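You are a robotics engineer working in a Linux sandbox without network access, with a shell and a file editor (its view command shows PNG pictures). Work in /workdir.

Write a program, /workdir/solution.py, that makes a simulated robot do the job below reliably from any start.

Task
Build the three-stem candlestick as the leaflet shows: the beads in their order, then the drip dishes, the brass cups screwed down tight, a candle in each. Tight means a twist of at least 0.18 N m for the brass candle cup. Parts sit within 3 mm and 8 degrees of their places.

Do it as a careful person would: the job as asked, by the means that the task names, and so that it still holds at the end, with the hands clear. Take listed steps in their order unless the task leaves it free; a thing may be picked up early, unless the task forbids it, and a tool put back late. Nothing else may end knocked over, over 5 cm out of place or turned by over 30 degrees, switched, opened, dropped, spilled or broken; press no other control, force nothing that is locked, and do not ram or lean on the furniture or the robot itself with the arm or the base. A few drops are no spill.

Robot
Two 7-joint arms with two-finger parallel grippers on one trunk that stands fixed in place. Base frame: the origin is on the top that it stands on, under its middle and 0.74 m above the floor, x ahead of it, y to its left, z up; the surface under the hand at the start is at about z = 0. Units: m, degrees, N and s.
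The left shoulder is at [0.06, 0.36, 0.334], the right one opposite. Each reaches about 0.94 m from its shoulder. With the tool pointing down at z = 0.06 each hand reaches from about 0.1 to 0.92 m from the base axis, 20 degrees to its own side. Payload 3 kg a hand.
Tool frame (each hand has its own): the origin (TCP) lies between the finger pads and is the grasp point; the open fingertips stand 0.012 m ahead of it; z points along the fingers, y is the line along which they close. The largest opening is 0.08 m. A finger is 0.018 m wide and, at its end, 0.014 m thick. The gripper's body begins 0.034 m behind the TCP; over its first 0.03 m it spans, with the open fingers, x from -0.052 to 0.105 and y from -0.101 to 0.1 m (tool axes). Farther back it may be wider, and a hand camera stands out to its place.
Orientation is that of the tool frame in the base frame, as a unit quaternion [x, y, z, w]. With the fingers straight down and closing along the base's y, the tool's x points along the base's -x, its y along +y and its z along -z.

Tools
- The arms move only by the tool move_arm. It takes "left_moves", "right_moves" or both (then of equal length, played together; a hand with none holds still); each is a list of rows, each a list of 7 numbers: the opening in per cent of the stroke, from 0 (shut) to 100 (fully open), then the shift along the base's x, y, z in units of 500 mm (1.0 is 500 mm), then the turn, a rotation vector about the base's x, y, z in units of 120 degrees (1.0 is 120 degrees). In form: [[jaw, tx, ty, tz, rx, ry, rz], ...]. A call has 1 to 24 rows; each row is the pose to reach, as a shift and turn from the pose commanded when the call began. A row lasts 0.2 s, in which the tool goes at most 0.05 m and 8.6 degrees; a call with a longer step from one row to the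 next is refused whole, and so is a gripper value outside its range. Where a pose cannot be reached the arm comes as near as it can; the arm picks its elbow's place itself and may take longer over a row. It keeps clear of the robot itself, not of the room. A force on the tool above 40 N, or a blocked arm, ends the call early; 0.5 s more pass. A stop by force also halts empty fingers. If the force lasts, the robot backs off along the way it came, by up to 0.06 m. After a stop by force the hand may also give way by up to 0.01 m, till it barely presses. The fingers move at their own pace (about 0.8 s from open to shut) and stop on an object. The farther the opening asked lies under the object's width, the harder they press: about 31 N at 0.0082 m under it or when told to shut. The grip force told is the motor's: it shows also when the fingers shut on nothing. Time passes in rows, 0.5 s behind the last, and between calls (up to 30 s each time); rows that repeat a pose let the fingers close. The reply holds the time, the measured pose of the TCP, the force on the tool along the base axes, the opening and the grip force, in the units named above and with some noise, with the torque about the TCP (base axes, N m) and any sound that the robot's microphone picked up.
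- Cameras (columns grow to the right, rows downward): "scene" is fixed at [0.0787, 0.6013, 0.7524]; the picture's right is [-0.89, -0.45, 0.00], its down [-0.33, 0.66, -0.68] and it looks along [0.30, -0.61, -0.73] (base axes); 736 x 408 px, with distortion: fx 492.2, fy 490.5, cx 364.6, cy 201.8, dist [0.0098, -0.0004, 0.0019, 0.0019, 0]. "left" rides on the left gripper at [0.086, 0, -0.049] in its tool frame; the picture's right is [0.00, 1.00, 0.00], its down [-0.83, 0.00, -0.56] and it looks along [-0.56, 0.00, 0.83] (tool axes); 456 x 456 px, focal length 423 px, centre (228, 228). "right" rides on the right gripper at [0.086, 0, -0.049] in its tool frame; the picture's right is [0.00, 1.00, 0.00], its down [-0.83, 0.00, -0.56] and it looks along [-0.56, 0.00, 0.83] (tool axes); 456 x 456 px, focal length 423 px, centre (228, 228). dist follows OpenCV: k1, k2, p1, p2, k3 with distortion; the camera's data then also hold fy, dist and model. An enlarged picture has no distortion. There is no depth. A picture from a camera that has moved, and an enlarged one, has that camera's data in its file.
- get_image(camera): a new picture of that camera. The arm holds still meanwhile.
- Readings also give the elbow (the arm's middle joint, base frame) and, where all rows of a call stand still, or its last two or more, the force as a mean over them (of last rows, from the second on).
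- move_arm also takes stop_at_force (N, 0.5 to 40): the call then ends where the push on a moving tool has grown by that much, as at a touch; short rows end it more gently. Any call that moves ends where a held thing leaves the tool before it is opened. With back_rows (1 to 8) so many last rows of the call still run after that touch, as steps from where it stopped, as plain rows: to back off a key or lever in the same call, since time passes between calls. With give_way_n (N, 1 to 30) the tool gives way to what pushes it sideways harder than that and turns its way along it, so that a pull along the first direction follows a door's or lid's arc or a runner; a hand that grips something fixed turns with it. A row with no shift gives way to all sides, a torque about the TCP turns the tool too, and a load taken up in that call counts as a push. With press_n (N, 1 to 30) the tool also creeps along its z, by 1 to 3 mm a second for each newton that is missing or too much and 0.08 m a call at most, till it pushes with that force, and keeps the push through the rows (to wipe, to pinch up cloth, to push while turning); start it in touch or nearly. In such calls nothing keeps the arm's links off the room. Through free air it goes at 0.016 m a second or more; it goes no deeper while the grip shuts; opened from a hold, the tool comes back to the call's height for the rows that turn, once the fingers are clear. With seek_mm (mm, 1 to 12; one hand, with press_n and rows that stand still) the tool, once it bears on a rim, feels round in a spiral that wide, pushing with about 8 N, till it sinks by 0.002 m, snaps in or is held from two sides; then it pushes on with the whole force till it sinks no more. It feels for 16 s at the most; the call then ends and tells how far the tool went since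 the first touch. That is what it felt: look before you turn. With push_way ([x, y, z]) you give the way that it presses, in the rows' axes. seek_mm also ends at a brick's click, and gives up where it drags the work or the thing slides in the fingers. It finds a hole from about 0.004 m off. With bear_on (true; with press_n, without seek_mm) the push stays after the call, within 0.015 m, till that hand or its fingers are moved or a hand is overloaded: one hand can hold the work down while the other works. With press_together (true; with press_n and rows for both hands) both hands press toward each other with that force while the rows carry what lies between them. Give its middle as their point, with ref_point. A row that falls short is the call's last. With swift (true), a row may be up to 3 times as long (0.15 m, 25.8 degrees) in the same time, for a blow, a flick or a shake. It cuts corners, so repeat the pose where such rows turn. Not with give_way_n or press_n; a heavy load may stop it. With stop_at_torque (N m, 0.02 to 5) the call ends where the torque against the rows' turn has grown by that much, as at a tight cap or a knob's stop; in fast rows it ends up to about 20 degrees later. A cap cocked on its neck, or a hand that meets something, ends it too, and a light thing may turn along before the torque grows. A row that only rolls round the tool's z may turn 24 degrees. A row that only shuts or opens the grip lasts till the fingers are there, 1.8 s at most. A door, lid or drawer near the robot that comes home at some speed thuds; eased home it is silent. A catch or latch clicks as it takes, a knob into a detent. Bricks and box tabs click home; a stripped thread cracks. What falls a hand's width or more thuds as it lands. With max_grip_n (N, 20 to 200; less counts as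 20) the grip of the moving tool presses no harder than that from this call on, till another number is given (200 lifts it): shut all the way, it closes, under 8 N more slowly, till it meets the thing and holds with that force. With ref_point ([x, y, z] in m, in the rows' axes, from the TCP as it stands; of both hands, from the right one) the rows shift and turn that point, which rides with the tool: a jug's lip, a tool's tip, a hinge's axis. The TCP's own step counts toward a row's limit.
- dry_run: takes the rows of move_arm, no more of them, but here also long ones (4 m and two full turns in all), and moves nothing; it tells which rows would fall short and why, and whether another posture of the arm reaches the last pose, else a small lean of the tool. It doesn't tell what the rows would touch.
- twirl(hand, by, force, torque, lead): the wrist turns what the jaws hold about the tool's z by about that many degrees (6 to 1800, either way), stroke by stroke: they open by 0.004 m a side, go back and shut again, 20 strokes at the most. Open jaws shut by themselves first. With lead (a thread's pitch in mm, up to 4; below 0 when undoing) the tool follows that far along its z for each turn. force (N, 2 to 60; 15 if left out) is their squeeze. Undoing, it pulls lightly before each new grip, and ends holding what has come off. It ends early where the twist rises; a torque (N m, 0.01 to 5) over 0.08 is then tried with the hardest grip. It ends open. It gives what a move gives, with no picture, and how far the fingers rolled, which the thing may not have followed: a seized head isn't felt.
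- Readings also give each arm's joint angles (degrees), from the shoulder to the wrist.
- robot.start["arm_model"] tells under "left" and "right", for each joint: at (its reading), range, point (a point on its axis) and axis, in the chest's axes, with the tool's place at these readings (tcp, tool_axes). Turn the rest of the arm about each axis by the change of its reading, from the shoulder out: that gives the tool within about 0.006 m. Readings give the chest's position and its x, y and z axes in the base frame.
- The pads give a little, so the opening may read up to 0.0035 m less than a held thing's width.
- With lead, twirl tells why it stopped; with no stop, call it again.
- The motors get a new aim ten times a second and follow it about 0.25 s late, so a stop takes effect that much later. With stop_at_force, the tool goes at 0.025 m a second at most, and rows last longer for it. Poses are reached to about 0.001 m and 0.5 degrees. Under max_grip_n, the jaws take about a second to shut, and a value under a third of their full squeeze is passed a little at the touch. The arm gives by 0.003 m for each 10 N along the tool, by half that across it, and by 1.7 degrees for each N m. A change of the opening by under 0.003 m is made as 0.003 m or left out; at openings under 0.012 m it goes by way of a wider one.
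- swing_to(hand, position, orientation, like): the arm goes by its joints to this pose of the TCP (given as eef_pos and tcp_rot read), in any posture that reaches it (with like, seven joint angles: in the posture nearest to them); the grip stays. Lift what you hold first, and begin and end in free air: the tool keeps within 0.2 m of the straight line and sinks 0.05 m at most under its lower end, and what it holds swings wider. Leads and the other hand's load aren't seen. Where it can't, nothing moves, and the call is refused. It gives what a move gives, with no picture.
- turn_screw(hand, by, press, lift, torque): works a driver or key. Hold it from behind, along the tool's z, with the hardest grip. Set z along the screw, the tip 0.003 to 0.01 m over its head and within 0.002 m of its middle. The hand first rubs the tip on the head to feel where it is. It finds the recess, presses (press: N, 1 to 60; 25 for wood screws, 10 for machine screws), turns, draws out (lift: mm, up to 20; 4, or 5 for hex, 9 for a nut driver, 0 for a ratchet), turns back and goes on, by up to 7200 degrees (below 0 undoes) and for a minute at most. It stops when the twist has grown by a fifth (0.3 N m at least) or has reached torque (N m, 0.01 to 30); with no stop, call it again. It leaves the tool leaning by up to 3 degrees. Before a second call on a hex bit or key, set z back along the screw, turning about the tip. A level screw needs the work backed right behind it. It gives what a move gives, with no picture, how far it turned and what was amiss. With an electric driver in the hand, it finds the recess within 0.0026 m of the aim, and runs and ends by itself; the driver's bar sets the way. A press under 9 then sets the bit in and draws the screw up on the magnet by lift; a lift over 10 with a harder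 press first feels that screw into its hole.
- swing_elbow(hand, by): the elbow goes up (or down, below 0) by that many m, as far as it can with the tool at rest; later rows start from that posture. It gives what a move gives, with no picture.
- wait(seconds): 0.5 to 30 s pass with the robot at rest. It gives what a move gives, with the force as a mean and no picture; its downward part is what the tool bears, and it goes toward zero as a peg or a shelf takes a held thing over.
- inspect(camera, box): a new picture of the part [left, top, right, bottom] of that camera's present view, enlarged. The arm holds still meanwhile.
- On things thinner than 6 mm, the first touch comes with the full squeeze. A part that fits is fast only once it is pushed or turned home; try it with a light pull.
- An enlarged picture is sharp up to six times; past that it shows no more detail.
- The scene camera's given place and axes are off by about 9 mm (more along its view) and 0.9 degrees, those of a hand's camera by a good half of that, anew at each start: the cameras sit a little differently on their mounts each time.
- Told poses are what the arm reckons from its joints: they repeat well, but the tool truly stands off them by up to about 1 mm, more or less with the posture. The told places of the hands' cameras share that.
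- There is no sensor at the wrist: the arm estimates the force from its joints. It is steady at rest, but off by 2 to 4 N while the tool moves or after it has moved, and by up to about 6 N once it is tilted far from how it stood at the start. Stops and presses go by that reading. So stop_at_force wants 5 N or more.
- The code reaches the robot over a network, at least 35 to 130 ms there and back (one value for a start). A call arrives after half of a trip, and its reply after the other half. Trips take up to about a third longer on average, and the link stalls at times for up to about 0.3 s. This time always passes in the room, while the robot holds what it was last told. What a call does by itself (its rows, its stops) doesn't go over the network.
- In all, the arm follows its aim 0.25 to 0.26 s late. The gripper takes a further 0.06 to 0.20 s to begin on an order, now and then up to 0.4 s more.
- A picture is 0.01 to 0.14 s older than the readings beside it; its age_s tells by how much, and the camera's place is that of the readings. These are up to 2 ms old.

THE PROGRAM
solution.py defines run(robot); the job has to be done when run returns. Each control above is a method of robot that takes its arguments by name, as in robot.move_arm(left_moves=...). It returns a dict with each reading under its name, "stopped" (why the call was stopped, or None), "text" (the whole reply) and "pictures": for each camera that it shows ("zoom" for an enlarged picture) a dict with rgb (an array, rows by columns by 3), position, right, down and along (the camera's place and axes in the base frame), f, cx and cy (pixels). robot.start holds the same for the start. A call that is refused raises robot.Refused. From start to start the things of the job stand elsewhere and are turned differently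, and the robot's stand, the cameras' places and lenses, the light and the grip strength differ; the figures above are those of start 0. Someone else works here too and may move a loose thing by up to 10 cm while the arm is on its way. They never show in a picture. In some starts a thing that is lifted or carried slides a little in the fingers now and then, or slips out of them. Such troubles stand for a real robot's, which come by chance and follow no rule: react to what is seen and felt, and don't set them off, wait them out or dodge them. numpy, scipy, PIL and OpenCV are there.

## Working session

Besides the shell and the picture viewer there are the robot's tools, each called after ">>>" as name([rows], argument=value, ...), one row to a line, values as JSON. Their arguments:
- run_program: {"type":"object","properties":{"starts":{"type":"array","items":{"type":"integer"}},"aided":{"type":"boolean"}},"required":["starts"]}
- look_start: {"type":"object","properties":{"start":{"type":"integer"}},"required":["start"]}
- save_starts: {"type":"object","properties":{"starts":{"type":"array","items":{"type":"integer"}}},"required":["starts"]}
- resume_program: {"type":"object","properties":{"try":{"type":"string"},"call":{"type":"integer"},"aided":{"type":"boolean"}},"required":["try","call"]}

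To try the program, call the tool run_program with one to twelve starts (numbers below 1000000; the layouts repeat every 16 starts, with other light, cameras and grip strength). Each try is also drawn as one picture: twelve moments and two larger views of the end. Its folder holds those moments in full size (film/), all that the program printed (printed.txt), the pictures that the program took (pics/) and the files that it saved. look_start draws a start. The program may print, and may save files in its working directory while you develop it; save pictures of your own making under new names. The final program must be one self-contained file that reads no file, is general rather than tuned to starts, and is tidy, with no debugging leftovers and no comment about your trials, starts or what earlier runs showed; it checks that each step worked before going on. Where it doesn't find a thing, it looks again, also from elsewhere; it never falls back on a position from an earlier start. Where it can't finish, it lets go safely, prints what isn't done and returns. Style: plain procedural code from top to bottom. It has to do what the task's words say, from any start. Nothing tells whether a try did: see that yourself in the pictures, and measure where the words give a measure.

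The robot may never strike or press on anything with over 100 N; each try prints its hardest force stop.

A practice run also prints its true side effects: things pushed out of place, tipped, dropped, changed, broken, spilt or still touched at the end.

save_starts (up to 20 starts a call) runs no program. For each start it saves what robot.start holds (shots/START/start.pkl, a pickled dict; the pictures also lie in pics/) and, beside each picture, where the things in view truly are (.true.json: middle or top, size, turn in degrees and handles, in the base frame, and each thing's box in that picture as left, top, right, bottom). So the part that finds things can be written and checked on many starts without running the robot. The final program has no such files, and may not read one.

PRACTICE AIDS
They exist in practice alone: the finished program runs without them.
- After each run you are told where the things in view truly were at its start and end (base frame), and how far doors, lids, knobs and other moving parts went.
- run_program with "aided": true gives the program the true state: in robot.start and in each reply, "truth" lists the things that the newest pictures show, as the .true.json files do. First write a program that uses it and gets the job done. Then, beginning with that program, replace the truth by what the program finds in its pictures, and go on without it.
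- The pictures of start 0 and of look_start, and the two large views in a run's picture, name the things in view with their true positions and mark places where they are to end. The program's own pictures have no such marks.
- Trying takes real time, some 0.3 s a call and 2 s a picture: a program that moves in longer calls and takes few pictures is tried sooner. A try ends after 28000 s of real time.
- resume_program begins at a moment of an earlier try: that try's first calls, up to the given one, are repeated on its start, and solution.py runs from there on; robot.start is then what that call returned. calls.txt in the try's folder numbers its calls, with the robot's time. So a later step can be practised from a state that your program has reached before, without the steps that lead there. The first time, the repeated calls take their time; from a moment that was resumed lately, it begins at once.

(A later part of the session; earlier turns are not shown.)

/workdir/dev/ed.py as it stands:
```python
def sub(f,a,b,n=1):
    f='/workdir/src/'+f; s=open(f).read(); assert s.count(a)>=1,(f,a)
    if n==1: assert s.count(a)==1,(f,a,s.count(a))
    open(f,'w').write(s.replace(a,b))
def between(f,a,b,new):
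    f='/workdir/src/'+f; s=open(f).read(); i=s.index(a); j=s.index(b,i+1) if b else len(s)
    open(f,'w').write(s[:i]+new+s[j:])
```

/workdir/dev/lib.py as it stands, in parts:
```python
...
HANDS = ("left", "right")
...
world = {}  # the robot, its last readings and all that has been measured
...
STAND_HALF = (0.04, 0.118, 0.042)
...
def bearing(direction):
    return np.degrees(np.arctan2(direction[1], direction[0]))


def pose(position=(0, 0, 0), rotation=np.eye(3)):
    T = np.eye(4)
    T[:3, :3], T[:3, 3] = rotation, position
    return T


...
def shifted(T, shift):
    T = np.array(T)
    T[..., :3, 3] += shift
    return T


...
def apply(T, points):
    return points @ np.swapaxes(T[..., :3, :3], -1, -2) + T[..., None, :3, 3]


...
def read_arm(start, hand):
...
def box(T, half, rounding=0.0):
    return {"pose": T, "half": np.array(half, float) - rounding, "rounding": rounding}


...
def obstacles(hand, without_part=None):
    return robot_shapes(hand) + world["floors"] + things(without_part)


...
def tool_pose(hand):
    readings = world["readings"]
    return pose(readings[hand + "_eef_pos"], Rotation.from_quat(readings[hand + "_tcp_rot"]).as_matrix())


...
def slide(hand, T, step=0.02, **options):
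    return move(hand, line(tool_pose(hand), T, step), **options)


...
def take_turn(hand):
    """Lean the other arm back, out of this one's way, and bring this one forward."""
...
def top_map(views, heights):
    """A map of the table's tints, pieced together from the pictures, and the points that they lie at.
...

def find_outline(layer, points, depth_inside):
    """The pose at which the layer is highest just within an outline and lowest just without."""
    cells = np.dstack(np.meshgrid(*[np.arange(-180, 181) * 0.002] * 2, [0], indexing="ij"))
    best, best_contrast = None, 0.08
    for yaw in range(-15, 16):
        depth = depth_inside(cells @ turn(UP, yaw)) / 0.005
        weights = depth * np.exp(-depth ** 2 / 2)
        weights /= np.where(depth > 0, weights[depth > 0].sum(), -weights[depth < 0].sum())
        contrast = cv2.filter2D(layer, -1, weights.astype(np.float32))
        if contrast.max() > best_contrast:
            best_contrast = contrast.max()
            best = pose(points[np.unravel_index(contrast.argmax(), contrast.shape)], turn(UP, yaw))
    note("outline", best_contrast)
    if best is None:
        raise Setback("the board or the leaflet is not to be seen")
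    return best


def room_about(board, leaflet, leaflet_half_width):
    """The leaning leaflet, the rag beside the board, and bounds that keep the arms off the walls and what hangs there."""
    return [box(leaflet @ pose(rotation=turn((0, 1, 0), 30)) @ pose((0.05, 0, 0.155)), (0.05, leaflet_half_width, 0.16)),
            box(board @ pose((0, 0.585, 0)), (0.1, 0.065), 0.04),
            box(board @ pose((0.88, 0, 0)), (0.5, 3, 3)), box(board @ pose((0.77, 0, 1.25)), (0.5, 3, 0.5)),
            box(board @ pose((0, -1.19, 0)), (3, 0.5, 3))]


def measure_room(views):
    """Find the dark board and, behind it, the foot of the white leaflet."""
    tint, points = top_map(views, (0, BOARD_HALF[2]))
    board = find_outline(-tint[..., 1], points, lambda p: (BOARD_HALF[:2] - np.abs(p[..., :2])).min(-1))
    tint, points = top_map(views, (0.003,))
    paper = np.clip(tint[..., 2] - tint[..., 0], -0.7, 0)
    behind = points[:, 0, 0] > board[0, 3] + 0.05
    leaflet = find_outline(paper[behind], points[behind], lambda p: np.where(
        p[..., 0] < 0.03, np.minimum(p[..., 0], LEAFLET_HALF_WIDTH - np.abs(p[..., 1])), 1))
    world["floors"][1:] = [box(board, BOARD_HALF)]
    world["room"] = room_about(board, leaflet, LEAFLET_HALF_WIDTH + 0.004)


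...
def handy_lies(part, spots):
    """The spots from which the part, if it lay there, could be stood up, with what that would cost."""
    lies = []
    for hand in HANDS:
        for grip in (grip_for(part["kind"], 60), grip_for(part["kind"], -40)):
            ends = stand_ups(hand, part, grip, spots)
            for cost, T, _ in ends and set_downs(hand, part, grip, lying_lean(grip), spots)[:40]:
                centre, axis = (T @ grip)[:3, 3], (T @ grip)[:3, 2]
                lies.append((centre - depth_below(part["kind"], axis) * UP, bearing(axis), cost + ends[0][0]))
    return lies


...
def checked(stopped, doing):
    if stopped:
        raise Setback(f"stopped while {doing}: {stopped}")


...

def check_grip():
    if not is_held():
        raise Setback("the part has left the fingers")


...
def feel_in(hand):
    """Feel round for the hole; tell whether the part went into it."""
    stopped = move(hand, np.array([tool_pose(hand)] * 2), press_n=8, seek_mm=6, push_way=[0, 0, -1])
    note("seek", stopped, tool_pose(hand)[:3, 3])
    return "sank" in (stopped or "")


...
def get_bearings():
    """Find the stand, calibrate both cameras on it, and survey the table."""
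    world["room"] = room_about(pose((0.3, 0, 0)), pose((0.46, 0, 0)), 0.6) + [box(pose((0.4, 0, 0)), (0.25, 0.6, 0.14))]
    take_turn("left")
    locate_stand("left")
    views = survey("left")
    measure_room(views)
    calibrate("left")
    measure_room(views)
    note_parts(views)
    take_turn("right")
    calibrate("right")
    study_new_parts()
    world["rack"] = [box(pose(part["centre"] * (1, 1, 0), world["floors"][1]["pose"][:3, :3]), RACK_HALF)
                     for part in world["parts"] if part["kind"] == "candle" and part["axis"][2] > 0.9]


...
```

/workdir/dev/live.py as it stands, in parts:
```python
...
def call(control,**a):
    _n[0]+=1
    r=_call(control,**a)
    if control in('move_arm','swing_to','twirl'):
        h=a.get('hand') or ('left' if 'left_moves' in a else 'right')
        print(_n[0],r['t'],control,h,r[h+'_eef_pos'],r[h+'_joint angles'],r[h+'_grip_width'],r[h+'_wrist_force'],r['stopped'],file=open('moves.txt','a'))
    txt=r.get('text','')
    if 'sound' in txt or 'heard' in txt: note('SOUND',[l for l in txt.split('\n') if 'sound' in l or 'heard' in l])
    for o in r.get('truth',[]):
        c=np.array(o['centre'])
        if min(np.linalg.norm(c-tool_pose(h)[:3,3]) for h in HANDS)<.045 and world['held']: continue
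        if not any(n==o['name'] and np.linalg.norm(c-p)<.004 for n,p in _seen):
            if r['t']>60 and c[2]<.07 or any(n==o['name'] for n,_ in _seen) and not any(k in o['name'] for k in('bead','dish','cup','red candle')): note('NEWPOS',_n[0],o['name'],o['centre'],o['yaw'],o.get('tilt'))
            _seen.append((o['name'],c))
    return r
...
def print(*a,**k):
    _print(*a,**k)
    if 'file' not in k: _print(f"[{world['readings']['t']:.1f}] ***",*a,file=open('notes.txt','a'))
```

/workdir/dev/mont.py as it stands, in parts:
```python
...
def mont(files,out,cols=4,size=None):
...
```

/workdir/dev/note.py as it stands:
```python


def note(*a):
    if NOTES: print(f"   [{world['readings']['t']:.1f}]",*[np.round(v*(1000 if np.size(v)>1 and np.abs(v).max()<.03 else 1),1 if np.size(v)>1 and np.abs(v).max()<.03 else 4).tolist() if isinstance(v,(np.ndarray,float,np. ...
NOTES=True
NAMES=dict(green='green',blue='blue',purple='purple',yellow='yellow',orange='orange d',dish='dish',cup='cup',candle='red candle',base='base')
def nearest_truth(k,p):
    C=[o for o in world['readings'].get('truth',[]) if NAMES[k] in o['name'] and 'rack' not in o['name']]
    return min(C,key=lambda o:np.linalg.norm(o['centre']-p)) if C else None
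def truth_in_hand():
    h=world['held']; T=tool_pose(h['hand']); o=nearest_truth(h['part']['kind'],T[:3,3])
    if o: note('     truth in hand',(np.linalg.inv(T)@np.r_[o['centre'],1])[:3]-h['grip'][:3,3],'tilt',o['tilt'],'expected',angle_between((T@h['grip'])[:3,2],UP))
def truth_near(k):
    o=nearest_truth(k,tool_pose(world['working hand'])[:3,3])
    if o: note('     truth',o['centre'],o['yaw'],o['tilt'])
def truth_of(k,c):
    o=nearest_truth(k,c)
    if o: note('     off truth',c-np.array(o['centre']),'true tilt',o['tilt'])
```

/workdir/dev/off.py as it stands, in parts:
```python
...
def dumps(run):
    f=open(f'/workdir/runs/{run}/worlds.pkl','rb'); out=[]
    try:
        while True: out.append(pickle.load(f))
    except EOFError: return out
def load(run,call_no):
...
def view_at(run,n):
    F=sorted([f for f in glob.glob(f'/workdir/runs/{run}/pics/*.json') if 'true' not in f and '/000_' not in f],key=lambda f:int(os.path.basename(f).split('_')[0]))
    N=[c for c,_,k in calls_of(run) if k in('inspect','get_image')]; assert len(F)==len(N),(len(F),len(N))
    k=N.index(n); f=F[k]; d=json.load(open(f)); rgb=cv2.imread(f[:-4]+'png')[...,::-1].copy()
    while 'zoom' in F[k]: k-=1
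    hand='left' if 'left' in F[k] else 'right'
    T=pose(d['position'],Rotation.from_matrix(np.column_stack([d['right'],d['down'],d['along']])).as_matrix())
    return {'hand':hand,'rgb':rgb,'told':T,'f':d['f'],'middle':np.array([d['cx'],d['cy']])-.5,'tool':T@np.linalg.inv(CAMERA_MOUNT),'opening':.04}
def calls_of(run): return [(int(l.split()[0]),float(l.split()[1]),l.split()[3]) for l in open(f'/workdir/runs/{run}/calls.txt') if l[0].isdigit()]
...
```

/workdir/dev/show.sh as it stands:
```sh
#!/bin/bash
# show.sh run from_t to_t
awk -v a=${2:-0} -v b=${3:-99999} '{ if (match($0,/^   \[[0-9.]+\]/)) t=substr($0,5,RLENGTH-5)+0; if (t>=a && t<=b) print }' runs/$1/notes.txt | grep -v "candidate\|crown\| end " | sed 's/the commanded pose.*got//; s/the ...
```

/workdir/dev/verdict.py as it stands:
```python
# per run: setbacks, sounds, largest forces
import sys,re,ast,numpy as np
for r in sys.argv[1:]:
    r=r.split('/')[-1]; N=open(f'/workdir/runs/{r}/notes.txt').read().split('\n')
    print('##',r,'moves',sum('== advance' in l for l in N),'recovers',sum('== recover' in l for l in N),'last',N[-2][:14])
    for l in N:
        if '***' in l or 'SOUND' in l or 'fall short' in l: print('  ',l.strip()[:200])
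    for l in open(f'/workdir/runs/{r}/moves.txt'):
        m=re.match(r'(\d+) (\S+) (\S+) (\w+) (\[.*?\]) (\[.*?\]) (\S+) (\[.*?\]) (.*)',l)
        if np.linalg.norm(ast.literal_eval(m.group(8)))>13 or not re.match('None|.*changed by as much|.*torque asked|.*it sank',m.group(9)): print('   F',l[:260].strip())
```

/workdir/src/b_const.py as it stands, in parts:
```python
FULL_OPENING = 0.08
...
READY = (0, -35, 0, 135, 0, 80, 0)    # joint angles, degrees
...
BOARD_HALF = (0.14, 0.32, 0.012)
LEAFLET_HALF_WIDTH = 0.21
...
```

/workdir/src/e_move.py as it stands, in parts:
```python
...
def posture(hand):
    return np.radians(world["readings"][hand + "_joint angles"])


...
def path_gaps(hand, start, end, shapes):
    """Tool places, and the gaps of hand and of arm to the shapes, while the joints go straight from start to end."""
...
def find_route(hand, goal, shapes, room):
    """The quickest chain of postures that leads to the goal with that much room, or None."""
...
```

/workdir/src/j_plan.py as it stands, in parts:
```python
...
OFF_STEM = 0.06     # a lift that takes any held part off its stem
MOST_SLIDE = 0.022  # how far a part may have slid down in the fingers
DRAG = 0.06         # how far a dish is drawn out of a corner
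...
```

```bash
cd /workdir && sed -i "s/if r\['t'\]>60 and/if world['readings']['t']>60 and/" dev/live.py; python3 dev/verdict.py runs/041_start{49,52,53,54,55,57,63} 2>&1 | cut -c1-230; cat runs/041_start50/moves.txt runs/041_start50/calls.txt
```

```text
## 041_start49 moves 23 recovers 4 last    [1806.0]   
   [367.4] *** purple for stem 2: the left arm was stopped on its way: stopped (left hand): the held thing left the tool; the commanded pose is now the measured one
   [460.8] *** purple for stem 2: the right arm was stopped on its way: stopped (right hand): the held thing left the tool; the commanded pose is now the measured one
   [835.2] *** dish for stem 3: stopped while lifting a part: stopped in row 4 (right hand): the held thing left the tool; the commanded pose is now the measured one
   [1050.0] *** cup for stem 1: stopped while lifting a part: stopped in row 5 (right hand): the held thing left the tool; the commanded pose is now the measured one
   F 300 367.4 swing_to left [0.392, 0.132, 0.0724] [29.1, 10.4, 4.7, 155.0, -2.6, 14.8, -13.8] 0.005 [-1.2, -1.1, -0.8] stopped (left hand): the held thing left the tool; the commanded pose is now the measured one
   F 366 460.8 swing_to right [0.3843, 0.1273, 0.1408] [49.9, 21.8, 6.5, 119.8, -4.0, 38.5, 19.1] 0.0196 [1.6, 1.2, 1.4] stopped (right hand): the held thing left the tool; the commanded pose is now the measured one
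   F 643 835.2 move_arm right [0.2203, 0.0666, 0.0686] [61.4, 16.5, 6.9, 145.4, -6.1, 17.9, 3.7] 0.0451 [0.3, -0.1, -0.3] stopped in row 4 (right hand): the held thing left the tool; the commanded pose is now the measured one
   F 801 1050.0 move_arm right [0.4533, 0.231, 0.0771] [52.1, 47.3, 5.3, 86.1, -5.6, 47.3, -110.5] 0.0118 [0.0, 1.1, 0.9] stopped in row 5 (right hand): the held thing left the tool; the commanded pose is now the measured one
## 041_start52 moves 21 recovers 0 last    [1472.0]   
## 041_start53 moves 20 recovers 0 last    [1534.1]   
## 041_start54 moves 21 recovers 0 last    [1476.5]   
## 041_start55 moves 23 recovers 1 last    [1830.9]   
   [787.9] *** dish for stem 2: stopped while lifting a part: stopped in row 4 (left hand): the held thing left the tool; the commanded pose is now the measured one
   F 559 787.9 move_arm left [0.1435, -0.117, 0.0629] [81.5, 21.4, -0.4, 135.3, -17.7, 30.1, 78.3] 0.0435 [0.3, -0.7, 1.9] stopped in row 4 (left hand): the held thing left the tool; the commanded pose is now the measured one
## 041_start57 moves 20 recovers 0 last    [1468.6]   
## 041_start63 moves 22 recovers 3 last    [1700.7]   
   [27.9] *** the board or the leaflet is not to be seen
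   [440.3] *** blue for stem 1: the blue part is not where it was
   [668.8] *** dish for stem 1: stopped while lifting a part: stopped in row 4 (right hand): the held thing left the tool; the commanded pose is now the measured one
   [1663.9] *** candle for stem 2: the part has left the fingers
   F 518 668.8 move_arm right [0.2421, 0.0591, 0.069] [60.9, 16.5, 4.8, 145.0, -5.4, 18.5, -128.9] 0.0403 [-0.7, 2.2, 0.1] stopped in row 4 (right hand): the held thing left the tool; the commanded pose is now the measured one
   F 977 1658.3 move_arm left [0.3814, 0.0449, 0.2402] [38.9, -9.5, 5.6, 144.4, 1.1, 44.3, -116.5] 0.0 [0.2, -0.5, 0.3] stopped in row 2 (left hand): the held thing left the tool; the commanded pose is now the measured one
1 3.4 s wait
2 5.6 s wait
3 7.8 s wait
cat: runs/041_start50/moves.txt: No such file or directory
```

>>> save_starts(starts=[50,60,62,63])

```text
shots/50: start.pkl, pics/000_scene.true.json, pics/000_right.true.json, pics/000_left.true.json
shots/60: start.pkl, pics/000_scene.true.json, pics/000_right.true.json, pics/000_left.true.json
shots/62: start.pkl, pics/000_scene.true.json, pics/000_right.true.json, pics/000_left.true.json
shots/63: start.pkl, pics/000_scene.true.json, pics/000_right.true.json, pics/000_left.true.json
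```

```bash
cd /workdir && cat > dev/u18.py <<'E'
exec(open('/workdir/dev/off.py').read())
import sys
def begin(n):
    S=pickle.load(open(f'/workdir/shots/{n}/start.pkl','rb'))
    world.clear()
    world.update({"readings": dict(S), "held": None, "stand": None, "parts": [], "stacks": [[], [], []],
                  "floors": [box(pose((0, 0, -0.5)), (3, 3, 0.5))], "rack": [], "trail": {hand: [] for hand in HANDS},
                  "arms": {hand: read_arm(S, hand) for hand in HANDS}, "working hand": "left",
                  "opening": dict.fromkeys(HANDS, FULL_OPENING), "mount error": dict.fromkeys(HANDS, np.eye(4))})
    world["room"] = room_about(pose((0.3, 0, 0)), pose((0.46, 0, 0)), 0.6) + [box(pose((0.4, 0, 0)), (0.25, 0.6, 0.14))]
    return S
if __name__=='__main__':
  for n in sorted(int(d.split('/')[-1]) for d in glob.glob('/workdir/shots/*')):
    S=begin(n); out=[]
    for h in HANDS:
        sh=obstacles(h); q=posture(h); g=[path_gaps(h,q,q,[s])[1][0] for s in sh]
        Q=np.radians(READY); Q[6]=np.clip(q[6],-2,.5); r=find_route(h,Q,sh,.02)
        out.append(f"{h} {S[h+'_eef_pos']} {np.degrees(q).round()} gap {np.min(g,0)} {np.argmin(g,0)} route {r and len(r)}")
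    print(n,*out,sep=' | ')
E
python3 dev/u18.py
```

```text
0 | left [0.4348, 0.305, 0.3362] [  7. -30.   2. 148.   1.  62.   8.] gap [0.03 0.03] [0 0] route 1 | right [0.576, -0.0411, 0.3233] [ -4.  13.  39. 106.  -9.  64.  38.] gap [0.03 0.03] [0 0] route 1
1 | left [0.4781, 0.2451, 0.2828] [ -1. -17.  16. 144.   6.  52.  11.] gap [0.03 0.03] [0 0] route 1 | right [0.6257, -0.2111, 0.3108] [ 10.   7.   5. 112.  -1.  60.  15.] gap [-0.001  0.03 ] [16  0] route 1
2 | left [0.5001, 0.3066, 0.3525] [  4. -19.   2. 136.   1.  63.   6.] gap [0.03 0.03] [0 0] route 1 | right [0.6054, -0.2281, 0.2884] [  9.   5.   4. 119.  -0.  56.  14.] gap [0.004 0.03 ] [14  0] route 1
3 | left [0.6103, 0.1855, 0.2907] [ 12.   7.   6. 115.  -1.  57.  18.] gap [0.005 0.03 ] [14  0] route 1 | right [0.4745, -0.2676, 0.3375] [  5. -22.   7. 140.   3.  61.  10.] gap [0.03 0.03] [0 0] route 1
4 | left [0.6623, 0.1618, 0.2778] [ 13.  18.   6. 103.  -2.  59.  20.] gap [-0.006  0.017] [16 16] route None | right [0.4978, -0.2327, 0.2719] [  4. -12.  12. 141.   3.  51.  14.] gap [0.03 0.03] [0 0] route 1
5 | left [0.646, 0.2341, 0.3053] [  7.  10.   5. 110.  -1.  60.  13.] gap [-0.022  0.03 ] [16  0] route 1 | right [0.5705, -0.2749, 0.3354] [  5.  -5.   4. 124.   0.  61.   9.] gap [0.03 0.03] [0 0] route 1
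6 | left [0.6265, 0.2684, 0.3477] [  6.   4.   3. 111.  -0.  65.   9.] gap [-0.002  0.03 ] [16  0] route 1 | right [0.5935, -0.2907, 0.3637] [  5.  -3.   3. 117.   0.  66.   7.] gap [0.03 0.03] [0 0] route 1
7 | left [0.4211, 0.3727, 0.3543] [ -2. -35.  -0. 148.  -0.  66.  -2.] gap [0.03 0.03] [0 0] route 1 | right [0.5486, -0.05, 0.2891] [ 28.   8.   5. 115.  -1.  57.  33.] gap [0.03 0.03] [0 0] route 1
8 | left [0.5863, -0.0201, 0.309] [35. 19.  1. 97. -0. 64. 36.] gap [0.03 0.03] [0 0] route 1 | right [0.4017, -0.3259, 0.3052] [  1. -36.   5. 156.   3.  59.   3.] gap [0.03 0.03] [0 0] route 1
9 | left [0.4624, 0.2814, 0.3182] [  7. -23.   4. 145.   2.  58.  10.] gap [0.03 0.03] [0 0] route 1 | right [0.5588, -0.1218, 0.3461] [ 21.   0.   5. 116.   0.  64.  26.] gap [0.03 0.03] [0 0] route 1
10 | left [0.6497, 0.1903, 0.3408] [ 12.  11.   4. 103.  -1.  66.  17.] gap [-0.026  0.03 ] [16  0] route 1 | right [0.5303, -0.2809, 0.3051] [  4. -10.   5. 134.   1.  56.   9.] gap [0.03 0.03] [0 0] route 1
11 | left [0.6224, 0.2365, 0.2953] [  7.   7.   5. 115.  -1.  58.  13.] gap [0.001 0.03 ] [16  0] route 1 | right [0.5167, -0.2856, 0.3178] [  4. -14.   5. 136.   1.  58.   8.] gap [0.03 0.03] [0 0] route 1
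12 | left [0.5207, 0.2056, 0.2654] [ 10.  -6.   9. 136.   1.  50.  18.] gap [0.03 0.03] [0 0] route 1 | right [0.5963, -0.1894, 0.3036] [ 13.   4.   5. 118.  -0.  58.  18.] gap [0.022 0.03 ] [14  0] route 1
13 | left [0.5268, 0.2798, 0.364] [  7. -14.   2. 129.   1.  65.   9.] gap [0.03 0.03] [0 0] route 1 | right [0.573, -0.3601, 0.2404] [  1.   1.  -1. 132.   0.  47.   0.] gap [0.007 0.03 ] [14  0] route 1
14 | left [0.4657, 0.2197, 0.3593] [ 10. -22.   9. 137.   4.  64.  16.] gap [0.03 0.03] [0 0] route 1 | right [0.5466, -0.2569, 0.3194] [  6.  -8.   6. 130.   1.  58.  11.] gap [0.03 0.03] [0 0] route 1
15 | left [0.5191, 0.4651, 0.2947] [-13. -11.   0. 136.   0.  54. -13.] gap [0.03 0.03] [0 0] route 1 | right [0.4851, 0.0057, 0.2748] [ 35.   6.   6. 120.  -1.  54.  41.] gap [0.03 0.03] [0 0] route 1
50 | left [0.5568, 0.3765, 0.2627] [ -0.  -4.  -1. 134.  -0.  50.  -2.] gap [0.03 0.03] [0 0] route 1 | right [0.6619, -0.1632, 0.3339] [14. 15.  5. 99. -1. 66. 19.] gap [-0.005  0.03 ] [16  0] route None
60 | left [0.6432, 0.2155, 0.2922] [  9.  11.   5. 110.  -1.  59.  15.] gap [-0.019  0.03 ] [16  0] route 1 | right [0.517, -0.2358, 0.3082] [ 10. -11.   5. 135.   1.  56.  14.] gap [0.03 0.03] [0 0] route 1
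62 | left [0.5027, 0.2343, 0.3348] [  8. -15.   7. 135.   2.  60.  14.] gap [0.03 0.03] [0 0] route 1 | right [0.5169, -0.226, 0.2986] [ 11. -10.   5. 135.   1.  55.  16.] gap [0.03 0.03] [0 0] route 1
63 | left [0.53, 0.4132, 0.3119] [ -8. -12.   1. 135.   0.  57.  -7.] gap [0.03 0.03] [0 0] route 1 | right [0.6187, -0.0524, 0.277] [ 25.  18.   5. 102.  -2.  59.  30.] gap [-0.005  0.03 ] [14  0] route 1
```

```bash
cd /workdir && grep -h outline runs/041_start*/notes.txt | awk '{printf "%s %s | ", $1,$3} NR%4==0 {print ""}'; echo; grep -n "outline" runs/041_start63/notes.txt; grep "NEWPOS.*base\|NEWPOS.*leaf" runs/041_start*/notes.txt | awk '{print $1,$2,$6,$7,$8,$9,$10}' | head -30; dev/show.sh 041_start63 425 445 | grep -v "off truth"
```

```text
[27.3] 0.23019999265670776 | [27.3] 0.22349999845027924 | [60.5] 0.22679999470710754 | [60.5] 0.23770000040531158 | 
[25.3] 0.22139999270439148 | [25.3] 0.22939999401569366 | [58.3] 0.22419999539852142 | [58.3] 0.23819999396800995 | 
[27.8] 0.2775000035762787 | [27.8] 0.2345000058412552 | [62.9] 0.2759000062942505 | [62.9] 0.23499999940395355 | 
[28.2] 0.2540999948978424 | [28.2] 0.22540000081062317 | [61.6] 0.25769999623298645 | [61.6] 0.2305999994277954 | 
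[30.0] 0.22499999403953552 | [30.0] 0.1860000044107437 | [58.4] 0.25220000743865967 | [58.4] 0.20090000331401825 | 
[27.2] 0.21690000593662262 | [27.2] 0.226500004529953 | [60.7] 0.24729999899864197 | [60.7] 0.2298000007867813 | 
[27.9] 0.22439999878406525 | [27.9] 0.08 | [53.3] 0.22519999742507935 | [53.3] 0.2378000020980835 | 
[82.5] 0.2549999952316284 | [82.5] 0.24779999256134033 | 
4:   [27.9] outline 0.22439999878406525
5:   [27.9] outline 0.08
10:   [53.3] outline 0.22519999742507935
11:   [53.3] outline 0.2378000020980835
27:   [82.5] outline 0.2549999952316284
28:   [82.5] outline 0.24779999256134033
   [425.6] NEWPOS 334 purple spindle bead [0.384, 0.05, 0.058] -172.0 0
   [433.0] seated purple [-0.4, 0.6, 0.0] 0.1745 0.6619
   [433.0] == advance blue 0 call 343
   [433.0] plan blue [0.4628, -0.0832, 0.028] [0.0, 0.0, 1.0] right 0.0 0.0 0.0873 0
   [438.3] NEWPOS 346 blue round bead [0.42, -0.106, 0.028] -87.0 1
   [439.1] NEWPOS 347 blue round bead [0.385, -0.125, 0.028] -89.0 0
   [439.1] dry run 
   [440.3] last look blue [-11.9, 10.8, -0.0] 0.4773 -0.1021
[440.3] *** blue for stem 1: the blue part is not where it was
   [440.3] == recover blue 0 call 351
```

```bash
cd /workdir && grep "crown" runs/041_start63/notes.txt | awk '{print $1,$3,$4,$5,$6,$7,$8}' | sed -n '1,8p;36,80p' | column -c 200; dev/show.sh 041_start63 1640 1705 | grep -v "off truth"; head -12 runs/041_start63/moves.txt | cut -c1-140; python3 - <<'E'
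import sys,glob,os; sys.path.insert(0,'dev'); from mont import mont
F=sorted(glob.glob('runs/041_start63/pics/*left.png'),key=lambda f:int(os.path.basename(f).split('_')[0]))
mont(F[1:13],'view/m.png',6,220)
E
```

```text
   [1643.8] sink 0.0296 stopped in row 10 (left hand): FORCE;  [-0.6, -1.6, 2.1]
   [1658.3] seek stopped in row 2 (left hand): the held thing left the tool; the commanded pose is now the measured one [0.3814, 0.0449, 0.2402]
   [1660.6]      truth in hand [-0.0003, -0.0022, 0.0604] tilt 0 expected 0.2562
   [1663.9] sink 0.0384 stopped in row 7 (left hand): FORCE;  [-1.6, 0.3, 1.7]
[1663.9] *** candle for stem 2: the part has left the fingers
   [1663.9] == recover candle 1 call 983
   [1676.9] seated candle [0.6, 0.1, 0.3] 0.945 0.4807
   [1683.2] seated candle [0.4, -0.6, -0.0] 0.0856 0.5101
   [1693.9] seated candle [0.5, -0.2, -0.3] 0.3123 0.4594
   [1700.7] seated candle [1.6, -0.0, -1.0] 2.0224 0.4911
1 2.5 swing_to right [0.4267, -0.3602, 0.4475] [-0.4, -35.1, 0.2, 135.1, 0.3, 79.9, 28.5] 0.0799 [1.5, 2.3, -0.8] None
2 5.8 move_arm right [0.17, -0.3595, 0.7902] [-0.2, -80.0, 0.1, 120.0, -0.1, 79.9, 28.1] 0.0799 [-0.5, -0.5, 2.0] None
3 8.3 swing_to left [0.4235, -0.0007, 0.4107] [31.4, 8.7, 5.3, 95.2, 19.4, 103.7, 36.9] 0.0799 [-1.3, 0.9, 1.0] None
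9 11.6 swing_to left [0.4238, -0.0, 0.4409] [31.1, 8.6, 5.4, 91.0, 19.7, 107.7, 38.2] 0.0799 [-1.7, 0.5, 0.6] None
12 15.1 swing_to left [0.4334, -0.2323, 0.4411] [42.2, 27.0, 9.1, 70.0, 29.8, 84.2, 87.1] 0.0799 [-1.1, 2.1, -0.8] None
15 18.7 swing_to left [0.0748, -0.1424, 0.4368] [63.9, -6.2, 17.3, 109.4, 17.6, 85.6, 58.2] 0.0799 [-0.9, 0.1, 0.9] None
18 22.9 swing_to left [0.075, 0.1978, 0.4361] [47.6, -68.9, 9.3, 150.9, 19.2, 112.5, 34.6] 0.0799 [-1.7, 0.3, 0.3] None
21 26.8 swing_to left [0.434, 0.2883, 0.4411] [0.7, -16.2, -1.7, 119.7, 20.9, 103.2, 38.9] 0.0799 [-2.2, 1.4, 0.3] None
24 32.9 swing_to left [0.4305, 0.0639, 0.461] [21.5, -2.5, 5.6, 102.8, 25.2, 102.9, 47.7] 0.0799 [-2.3, 0.9, 0.3] None
30 36.1 swing_to left [0.4213, 0.0158, 0.4411] [24.0, 0.4, 8.4, 102.6, 26.6, 98.4, 51.3] 0.0799 [-1.5, 1.2, 0.3] None
33 39.3 swing_to left [0.4337, -0.231, 0.4417] [41.4, 26.7, 10.0, 70.4, 29.6, 84.0, 87.1] 0.0799 [-1.1, 1.1, -0.4] None
36 43.4 swing_to left [0.0759, -0.1425, 0.4363] [63.5, -5.9, 17.5, 109.1, 17.6, 86.0, 58.2] 0.0799 [-1.2, -0.3, 1.6] Nonebash: column: command not found
```

View /workdir/view/m.png

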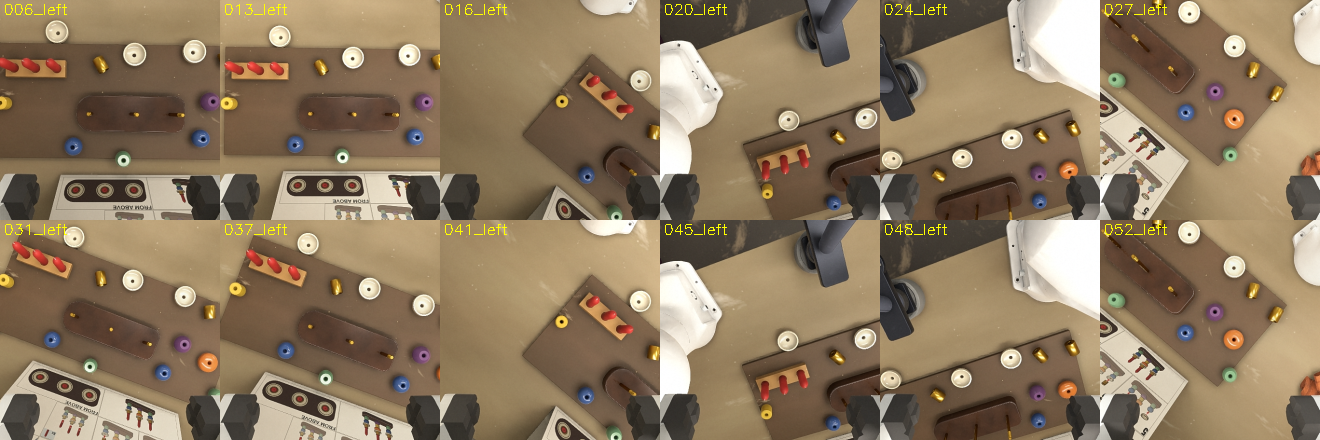

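```bash
cd /workdir && cat > dev/u19.py <<'E'
exec(open('/workdir/dev/u18.py').read().split("if __name__")[0])
import sys; sys.path.insert(0,'/workdir/dev'); from mont import mont
NOTES=False
run='041_start63'; begin(63)
N=[c for c,t,k in calls_of(run) if k=='get_image']; print(N[:13])
ims=[]
for ids in (N[1:6],N[7:12]):
    V=[{**view_at(run,n),'opening':.08} for n in ids]
    tint,points=top_map(V,(0,.012)); board=find_outline(-tint[...,1],points,lambda p:(BOARD_HALF[:2]-np.abs(p[...,:2])).min(-1)); print(board[:3,3])
    tint,points=top_map(V,(.003,)); paper=np.clip(tint[...,2]-tint[...,0],-.7,0)
    ims.append(cv2.cvtColor(((paper+.7)/.7*255).astype(np.uint8),cv2.COLOR_GRAY2BGR))
    behind=points[:,0,0]>board[0,3]+.05
    try: print(find_outline(paper[behind],points[behind],lambda p:np.where(p[...,0]<.03,np.minimum(p[...,0],LEAFLET_HALF_WIDTH-np.abs(p[...,1])),1))[:3,3])
    except Setback as e: print(e)
mont(ims,'view/m.png',2)
E
python3 dev/u19.py
```

```text
[5, 11, 14, 17, 20, 23, 26, 32, 35, 38, 41, 44, 47]
[ 0.69  -0.038  0.   ]
the board or the leaflet is not to be seen
[0.356 0.046 0.   ]
[0.538 0.094 0.   ]
```

View /workdir/view/m.png

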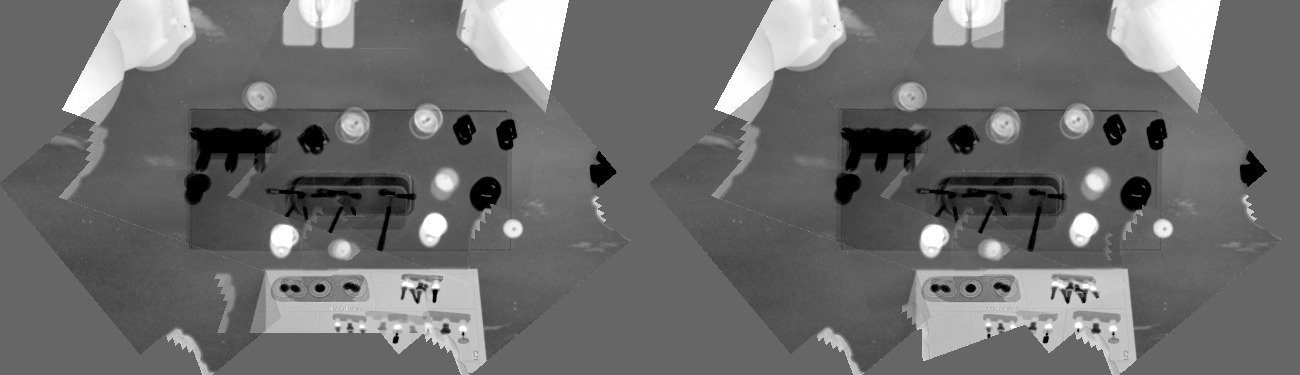

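```bash
cd /workdir && python3 - <<'E'
exec(open('dev/ed.py').read())
sub('h_find.py','''def find_outline(layer, points, depth_inside):
    """The pose at which the layer is highest just within an outline and lowest just without."""''','''def find_outline(layer, points, allowed, depth_inside):
    """The pose, at one of the allowed points, for which the layer is highest just within an outline and lowest just without."""''')
sub('h_find.py','''        contrast = cv2.filter2D(layer, -1, weights.astype(np.float32))
''','''        contrast = cv2.filter2D(layer, -1, weights.astype(np.float32)) * allowed
''')
between('h_find.py','def measure_room(','    world["floors"][1:]','''def measure_room(views):
    """Find the dark board under the stand and, behind it, the foot of the white leaflet."""
    tint, points = top_map(views, (0, BOARD_HALF[2]))
    under_stand = (np.abs(points - world["stand"][:3, 3]) < np.subtract(BOARD_HALF, STAND_HALF))[..., :2].all(-1)
    board = find_outline(-tint[..., 1], points, under_stand, lambda p: (BOARD_HALF[:2] - np.abs(p[..., :2])).min(-1))
    tint, points = top_map(views, (0.003,))
    paper = np.clip(tint[..., 2] - tint[..., 0], -0.7, 0)
    behind_board = np.linalg.norm(points - apply(board, np.array([(0.2, 0, 0)])), axis=-1) < 0.14
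    leaflet = find_outline(paper, points, behind_board, lambda p: np.where(
        p[..., 0] < 0.03, np.minimum(p[..., 0], LEAFLET_HALF_WIDTH - np.abs(p[..., 1])), 1))
''')
sub('l_job.py','''    take_turn("left")
    locate_stand''','''    for hand in HANDS:
        x, _, z = tool_pose(hand)[:3, 3]
        checked(slide(hand, shifted(tool_pose(hand), (min(0.45 - x, 0), 0, max(0.32 - z, 0))), 0.03), "drawing back")
    take_turn("left")
    locate_stand''')
sub('k_act.py','''    return "sank" in (stopped or "")''','''    check_grip()
    return "sank" in (stopped or "")''')
E
dev/build.sh dev/lib.py dev/note.py
cat > dev/u19.py <<'E'
exec(open('/workdir/dev/u18.py').read().split("if __name__")[0])
import sys
for run in sys.argv[1:]:
    run=run.split('/')[-1]
    try: w=dumps(run)[0][2]
    except Exception: continue
    world.clear(); world.update(w); old=(w['floors'][1]['pose'].copy(),w['room'][0]['pose'].copy()); world['floors']=list(w['floors'])
    N=[c for c,t,k in calls_of(run) if k=='get_image']
    V=[{**view_at(run,n),'opening':.08} for n in N[1:6]]
    measure_room(V); B,L=world['floors'][1]['pose'],world['room'][0]['pose']
    print(run,B[:2,3],round(bearing(B[:3,0])),L[:2,3]-B[:2,3],round(bearing(L[:3,0])),'diff',(B-old[0])[:2,3],(L-old[1])[:2,3])
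E
python3 dev/u19.py runs/041* runs/038* runs/037*;  grep "crown" runs/041_start63/notes.txt | awk '{printf "%s %s %s %s%s | ", $1,$3,$4,$5,$6}' | cut -c900-2600
python3 - <<'E'
import json,glob
for n in range(16):
    seen={}
    for f in glob.glob(f'/workdir/shots/{n}/**/*.true.json',recursive=True):
        d=json.load(open(f)); L=d if isinstance(d,list) else d.get('things',d)
        for o in L:
            if any(k in o['name'] for k in('leaflet','base','board')): seen[o['name'][-7:]]=((o.get('centre') or o.get('middle')),o['yaw'])
    print(n,seen)
E
```

```text
041_start49 [ 0.352 -0.052] 0 [0.307 0.002] -2 diff [ 0.    -0.002] [ 0.    -0.002]
041_start52 [ 0.354 -0.052] 0 [ 0.299 -0.02 ] -2 diff [0. 0.] [0. 0.]
041_start53 [ 0.354 -0.05 ] 0 [ 0.309 -0.006] -3 diff [ 0.    -0.002] [ 0.    -0.002]
041_start54 [ 0.352 -0.052] 0 [ 0.305 -0.03 ] -1 diff [ 0.    -0.002] [ 0.    -0.002]
041_start55 [0.304 0.002] 0 [0.305 0.   ] 0 diff [0.002 0.   ] [0.002 0.   ]
041_start57 [ 0.352 -0.05 ] 0 [ 0.309 -0.02 ] -2 diff [0.    0.002] [-0.002  0.   ]
041_start63 [0.352 0.046] 0 [0.305 0.048] 0 diff [-0.002  0.   ] [0. 0.]
038_start40 [ 0.352 -0.15 ] 0 [ 0.307 -0.002] 0 diff [0. 0.] [0. 0.]
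038_start42 [ 0.352 -0.052] 0 [0.307 0.   ] 0 diff [0. 0.] [0.002 0.   ]
038_start43 [ 0.356 -0.05 ] 0 [ 0.295 -0.01 ] -1 diff [0. 0.] [0. 0.]
038_start45 [ 0.302 -0.002] 0 [ 0.291 -0.026] 0 diff [ 0.    -0.002] [ 0.    -0.002]
037_start0 [ 0.35  -0.002] 0 [0.299 0.   ] 0 diff [0.004 0.   ] [-0.002 -0.002]
037_start13 [ 0.3   -0.002] 0 [ 0.293 -0.026] 0 diff [0. 0.] [0. 0.]
037_start3 [ 0.352 -0.05 ] 0 [0.311 0.008] 0 diff [0.004 0.   ] [ 0.002 -0.002]
[137.4] 1 tip [-0.2,0.7, | [137.4] 2 tip [-0.0,0.4, | [334.5] 0 tip [0.2,-0.6, | [369.5] 2 tip [0.7,-0.4, | [417.7] 1 tip [-0.8,0.6, | [446.3] 2 tip [0.8,0.2, | [446.3] 1 tip [0.8,0.3, | [518.2] 0 tip [-0.1,-0.5, | [554.2] 2 tip [-0.0,-0.4, | [588.8] 1 tip [-0.2,-1.1, | [637.0] 1 tip [-1.4,0.4, | [677.7] 2 tip [0.1,-0.1, | [677.7] 1 tip [0.2,-0.0, | [761.7] 0 tip [-1.6,0.2, | [791.9] 2 tip [-1.0,0.2, | [839.4] 1 tip [-0.4,-0.6, | [999.0] 0 tip [-0.7,0.3, | [1115.0] 2 tip [-0.1,-0.2, | [1115.0] 1 tip [-2.5,-0.4, | [1208.6] 2 tip [-0.5,0.8, | [1335.3] 0 cup [0.4,0.6, | [1335.3] 1 tip [0.1,0.5, | [1399.6] 1 tip [-0.3,0.5, | [1538.8] 0 cup [-0.6,-0.0, | [1538.8] 2 cup [-0.3,-0.1, | [1565.2] 0 cup [0.7,-0.7, | [1601.3] 2 cup [-0.4,-0.5, | [1639.8] 1 cup [0.4,-0.8, | [1660.6] 1 cup [0.5,-0.5, | [1671.9] 0 candle [-0.1,-0.2, | [1671.9] 2 candle [-0.8,0.1, | 
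0 {}
1 {}
2 {}
3 {}
4 {}
5 {}
6 {}
7 {}
8 {}
9 {}
10 {}
11 {}
12 {}
13 {}
14 {}
15 {}
```

```bash
cd /workdir && dev/show.sh 041_start63 1625 1645; awk '$1>=972 && $1<=984' runs/041_start63/moves.txt | cut -c1-150; grep -h "truth in hand" runs/041*/notes.txt | awk '{gsub(/[\[\],]/," "); m=$5*$5+$6*$6+$7*$7; if (m>4 || (m<0.01 && m>0 && $7>0.02&&$7<0.1)) print}' | head -20
```

```text
   [1625.7] last look candle [0.3, 1.3, 0.0] 0.0992 0.5221
   [1625.7]      off truth [0.3, 0.5, 0.0] true tilt 0
   [1631.2] grip 0.0191 [-0.1, 0.8, -0.2]
   [1631.2]      truth in hand [-0.7, -0.2, 0.0] tilt 1 expected 0.1146
   [1638.6] dry run 
   [1639.8]      truth in hand [-1.1, -1.2, 23.0] tilt 1 expected 0.2563
   [1643.8] sink 0.0296 stopped in row 10 (left hand): FORCE;  [-0.6, -1.6, 2.1]
975 1641.1 move_arm left [0.3825, 0.0493, 0.2489] [39.0, -10.6, 4.9, 144.1, 1.3, 46.1, -117.4] 0.0158 [-1.1, 0.1, 1.7] None
976 1643.8 move_arm left [0.3831, 0.0497, 0.2313] [38.9, -8.7, 5.0, 145.0, 1.2, 43.2, -117.4] 0.0158 [-0.6, -1.6, 2.1] stopped in row 10 (left hand): 
977 1658.3 move_arm left [0.3814, 0.0449, 0.2402] [38.9, -9.5, 5.6, 144.4, 1.1, 44.3, -116.5] 0.0 [0.2, -0.5, 0.3] stopped in row 2 (left hand): the h
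978 1659.5 move_arm left [0.3836, 0.0492, 0.2683] [38.7, -12.3, 5.2, 142.6, 1.3, 49.5, -117.2] 0.0 [0.2, -0.8, 1.3] None
982 1661.9 move_arm left [0.3836, 0.0501, 0.2494] [38.6, -10.4, 5.2, 143.5, 1.1, 47.1, -117.2] 0.0 [-0.9, -0.1, 1.6] None
983 1663.9 move_arm left [0.3837, 0.0498, 0.2401] [38.5, -9.3, 5.3, 144.0, 1.0, 45.5, -117.1] 0.0 [-1.6, 0.3, 1.7] stopped in row 7 (left hand): the f
    445.1       truth in hand  -1.0  0.0  2.7  tilt 5 expected 8.0531
    369.5       truth in hand  -0.7  -0.1  5.9  tilt 1 expected 0.0
    1639.8       truth in hand  -1.1  -1.2  23.0  tilt 1 expected 0.2563
    1660.6       truth in hand  -0.0003  -0.0022  0.0604  tilt 0 expected 0.2562
```

```bash
cd /workdir && python3 - <<'E'
exec(open('dev/ed.py').read())
sub('j_plan.py',"MOST_SLIDE = 0.022  #","MOST_SLIDE = 0.03   #")
E
dev/build.sh solution.py dev/note.py dev/live.py; python3 -c "import solution"
```

```text
(no output)
```

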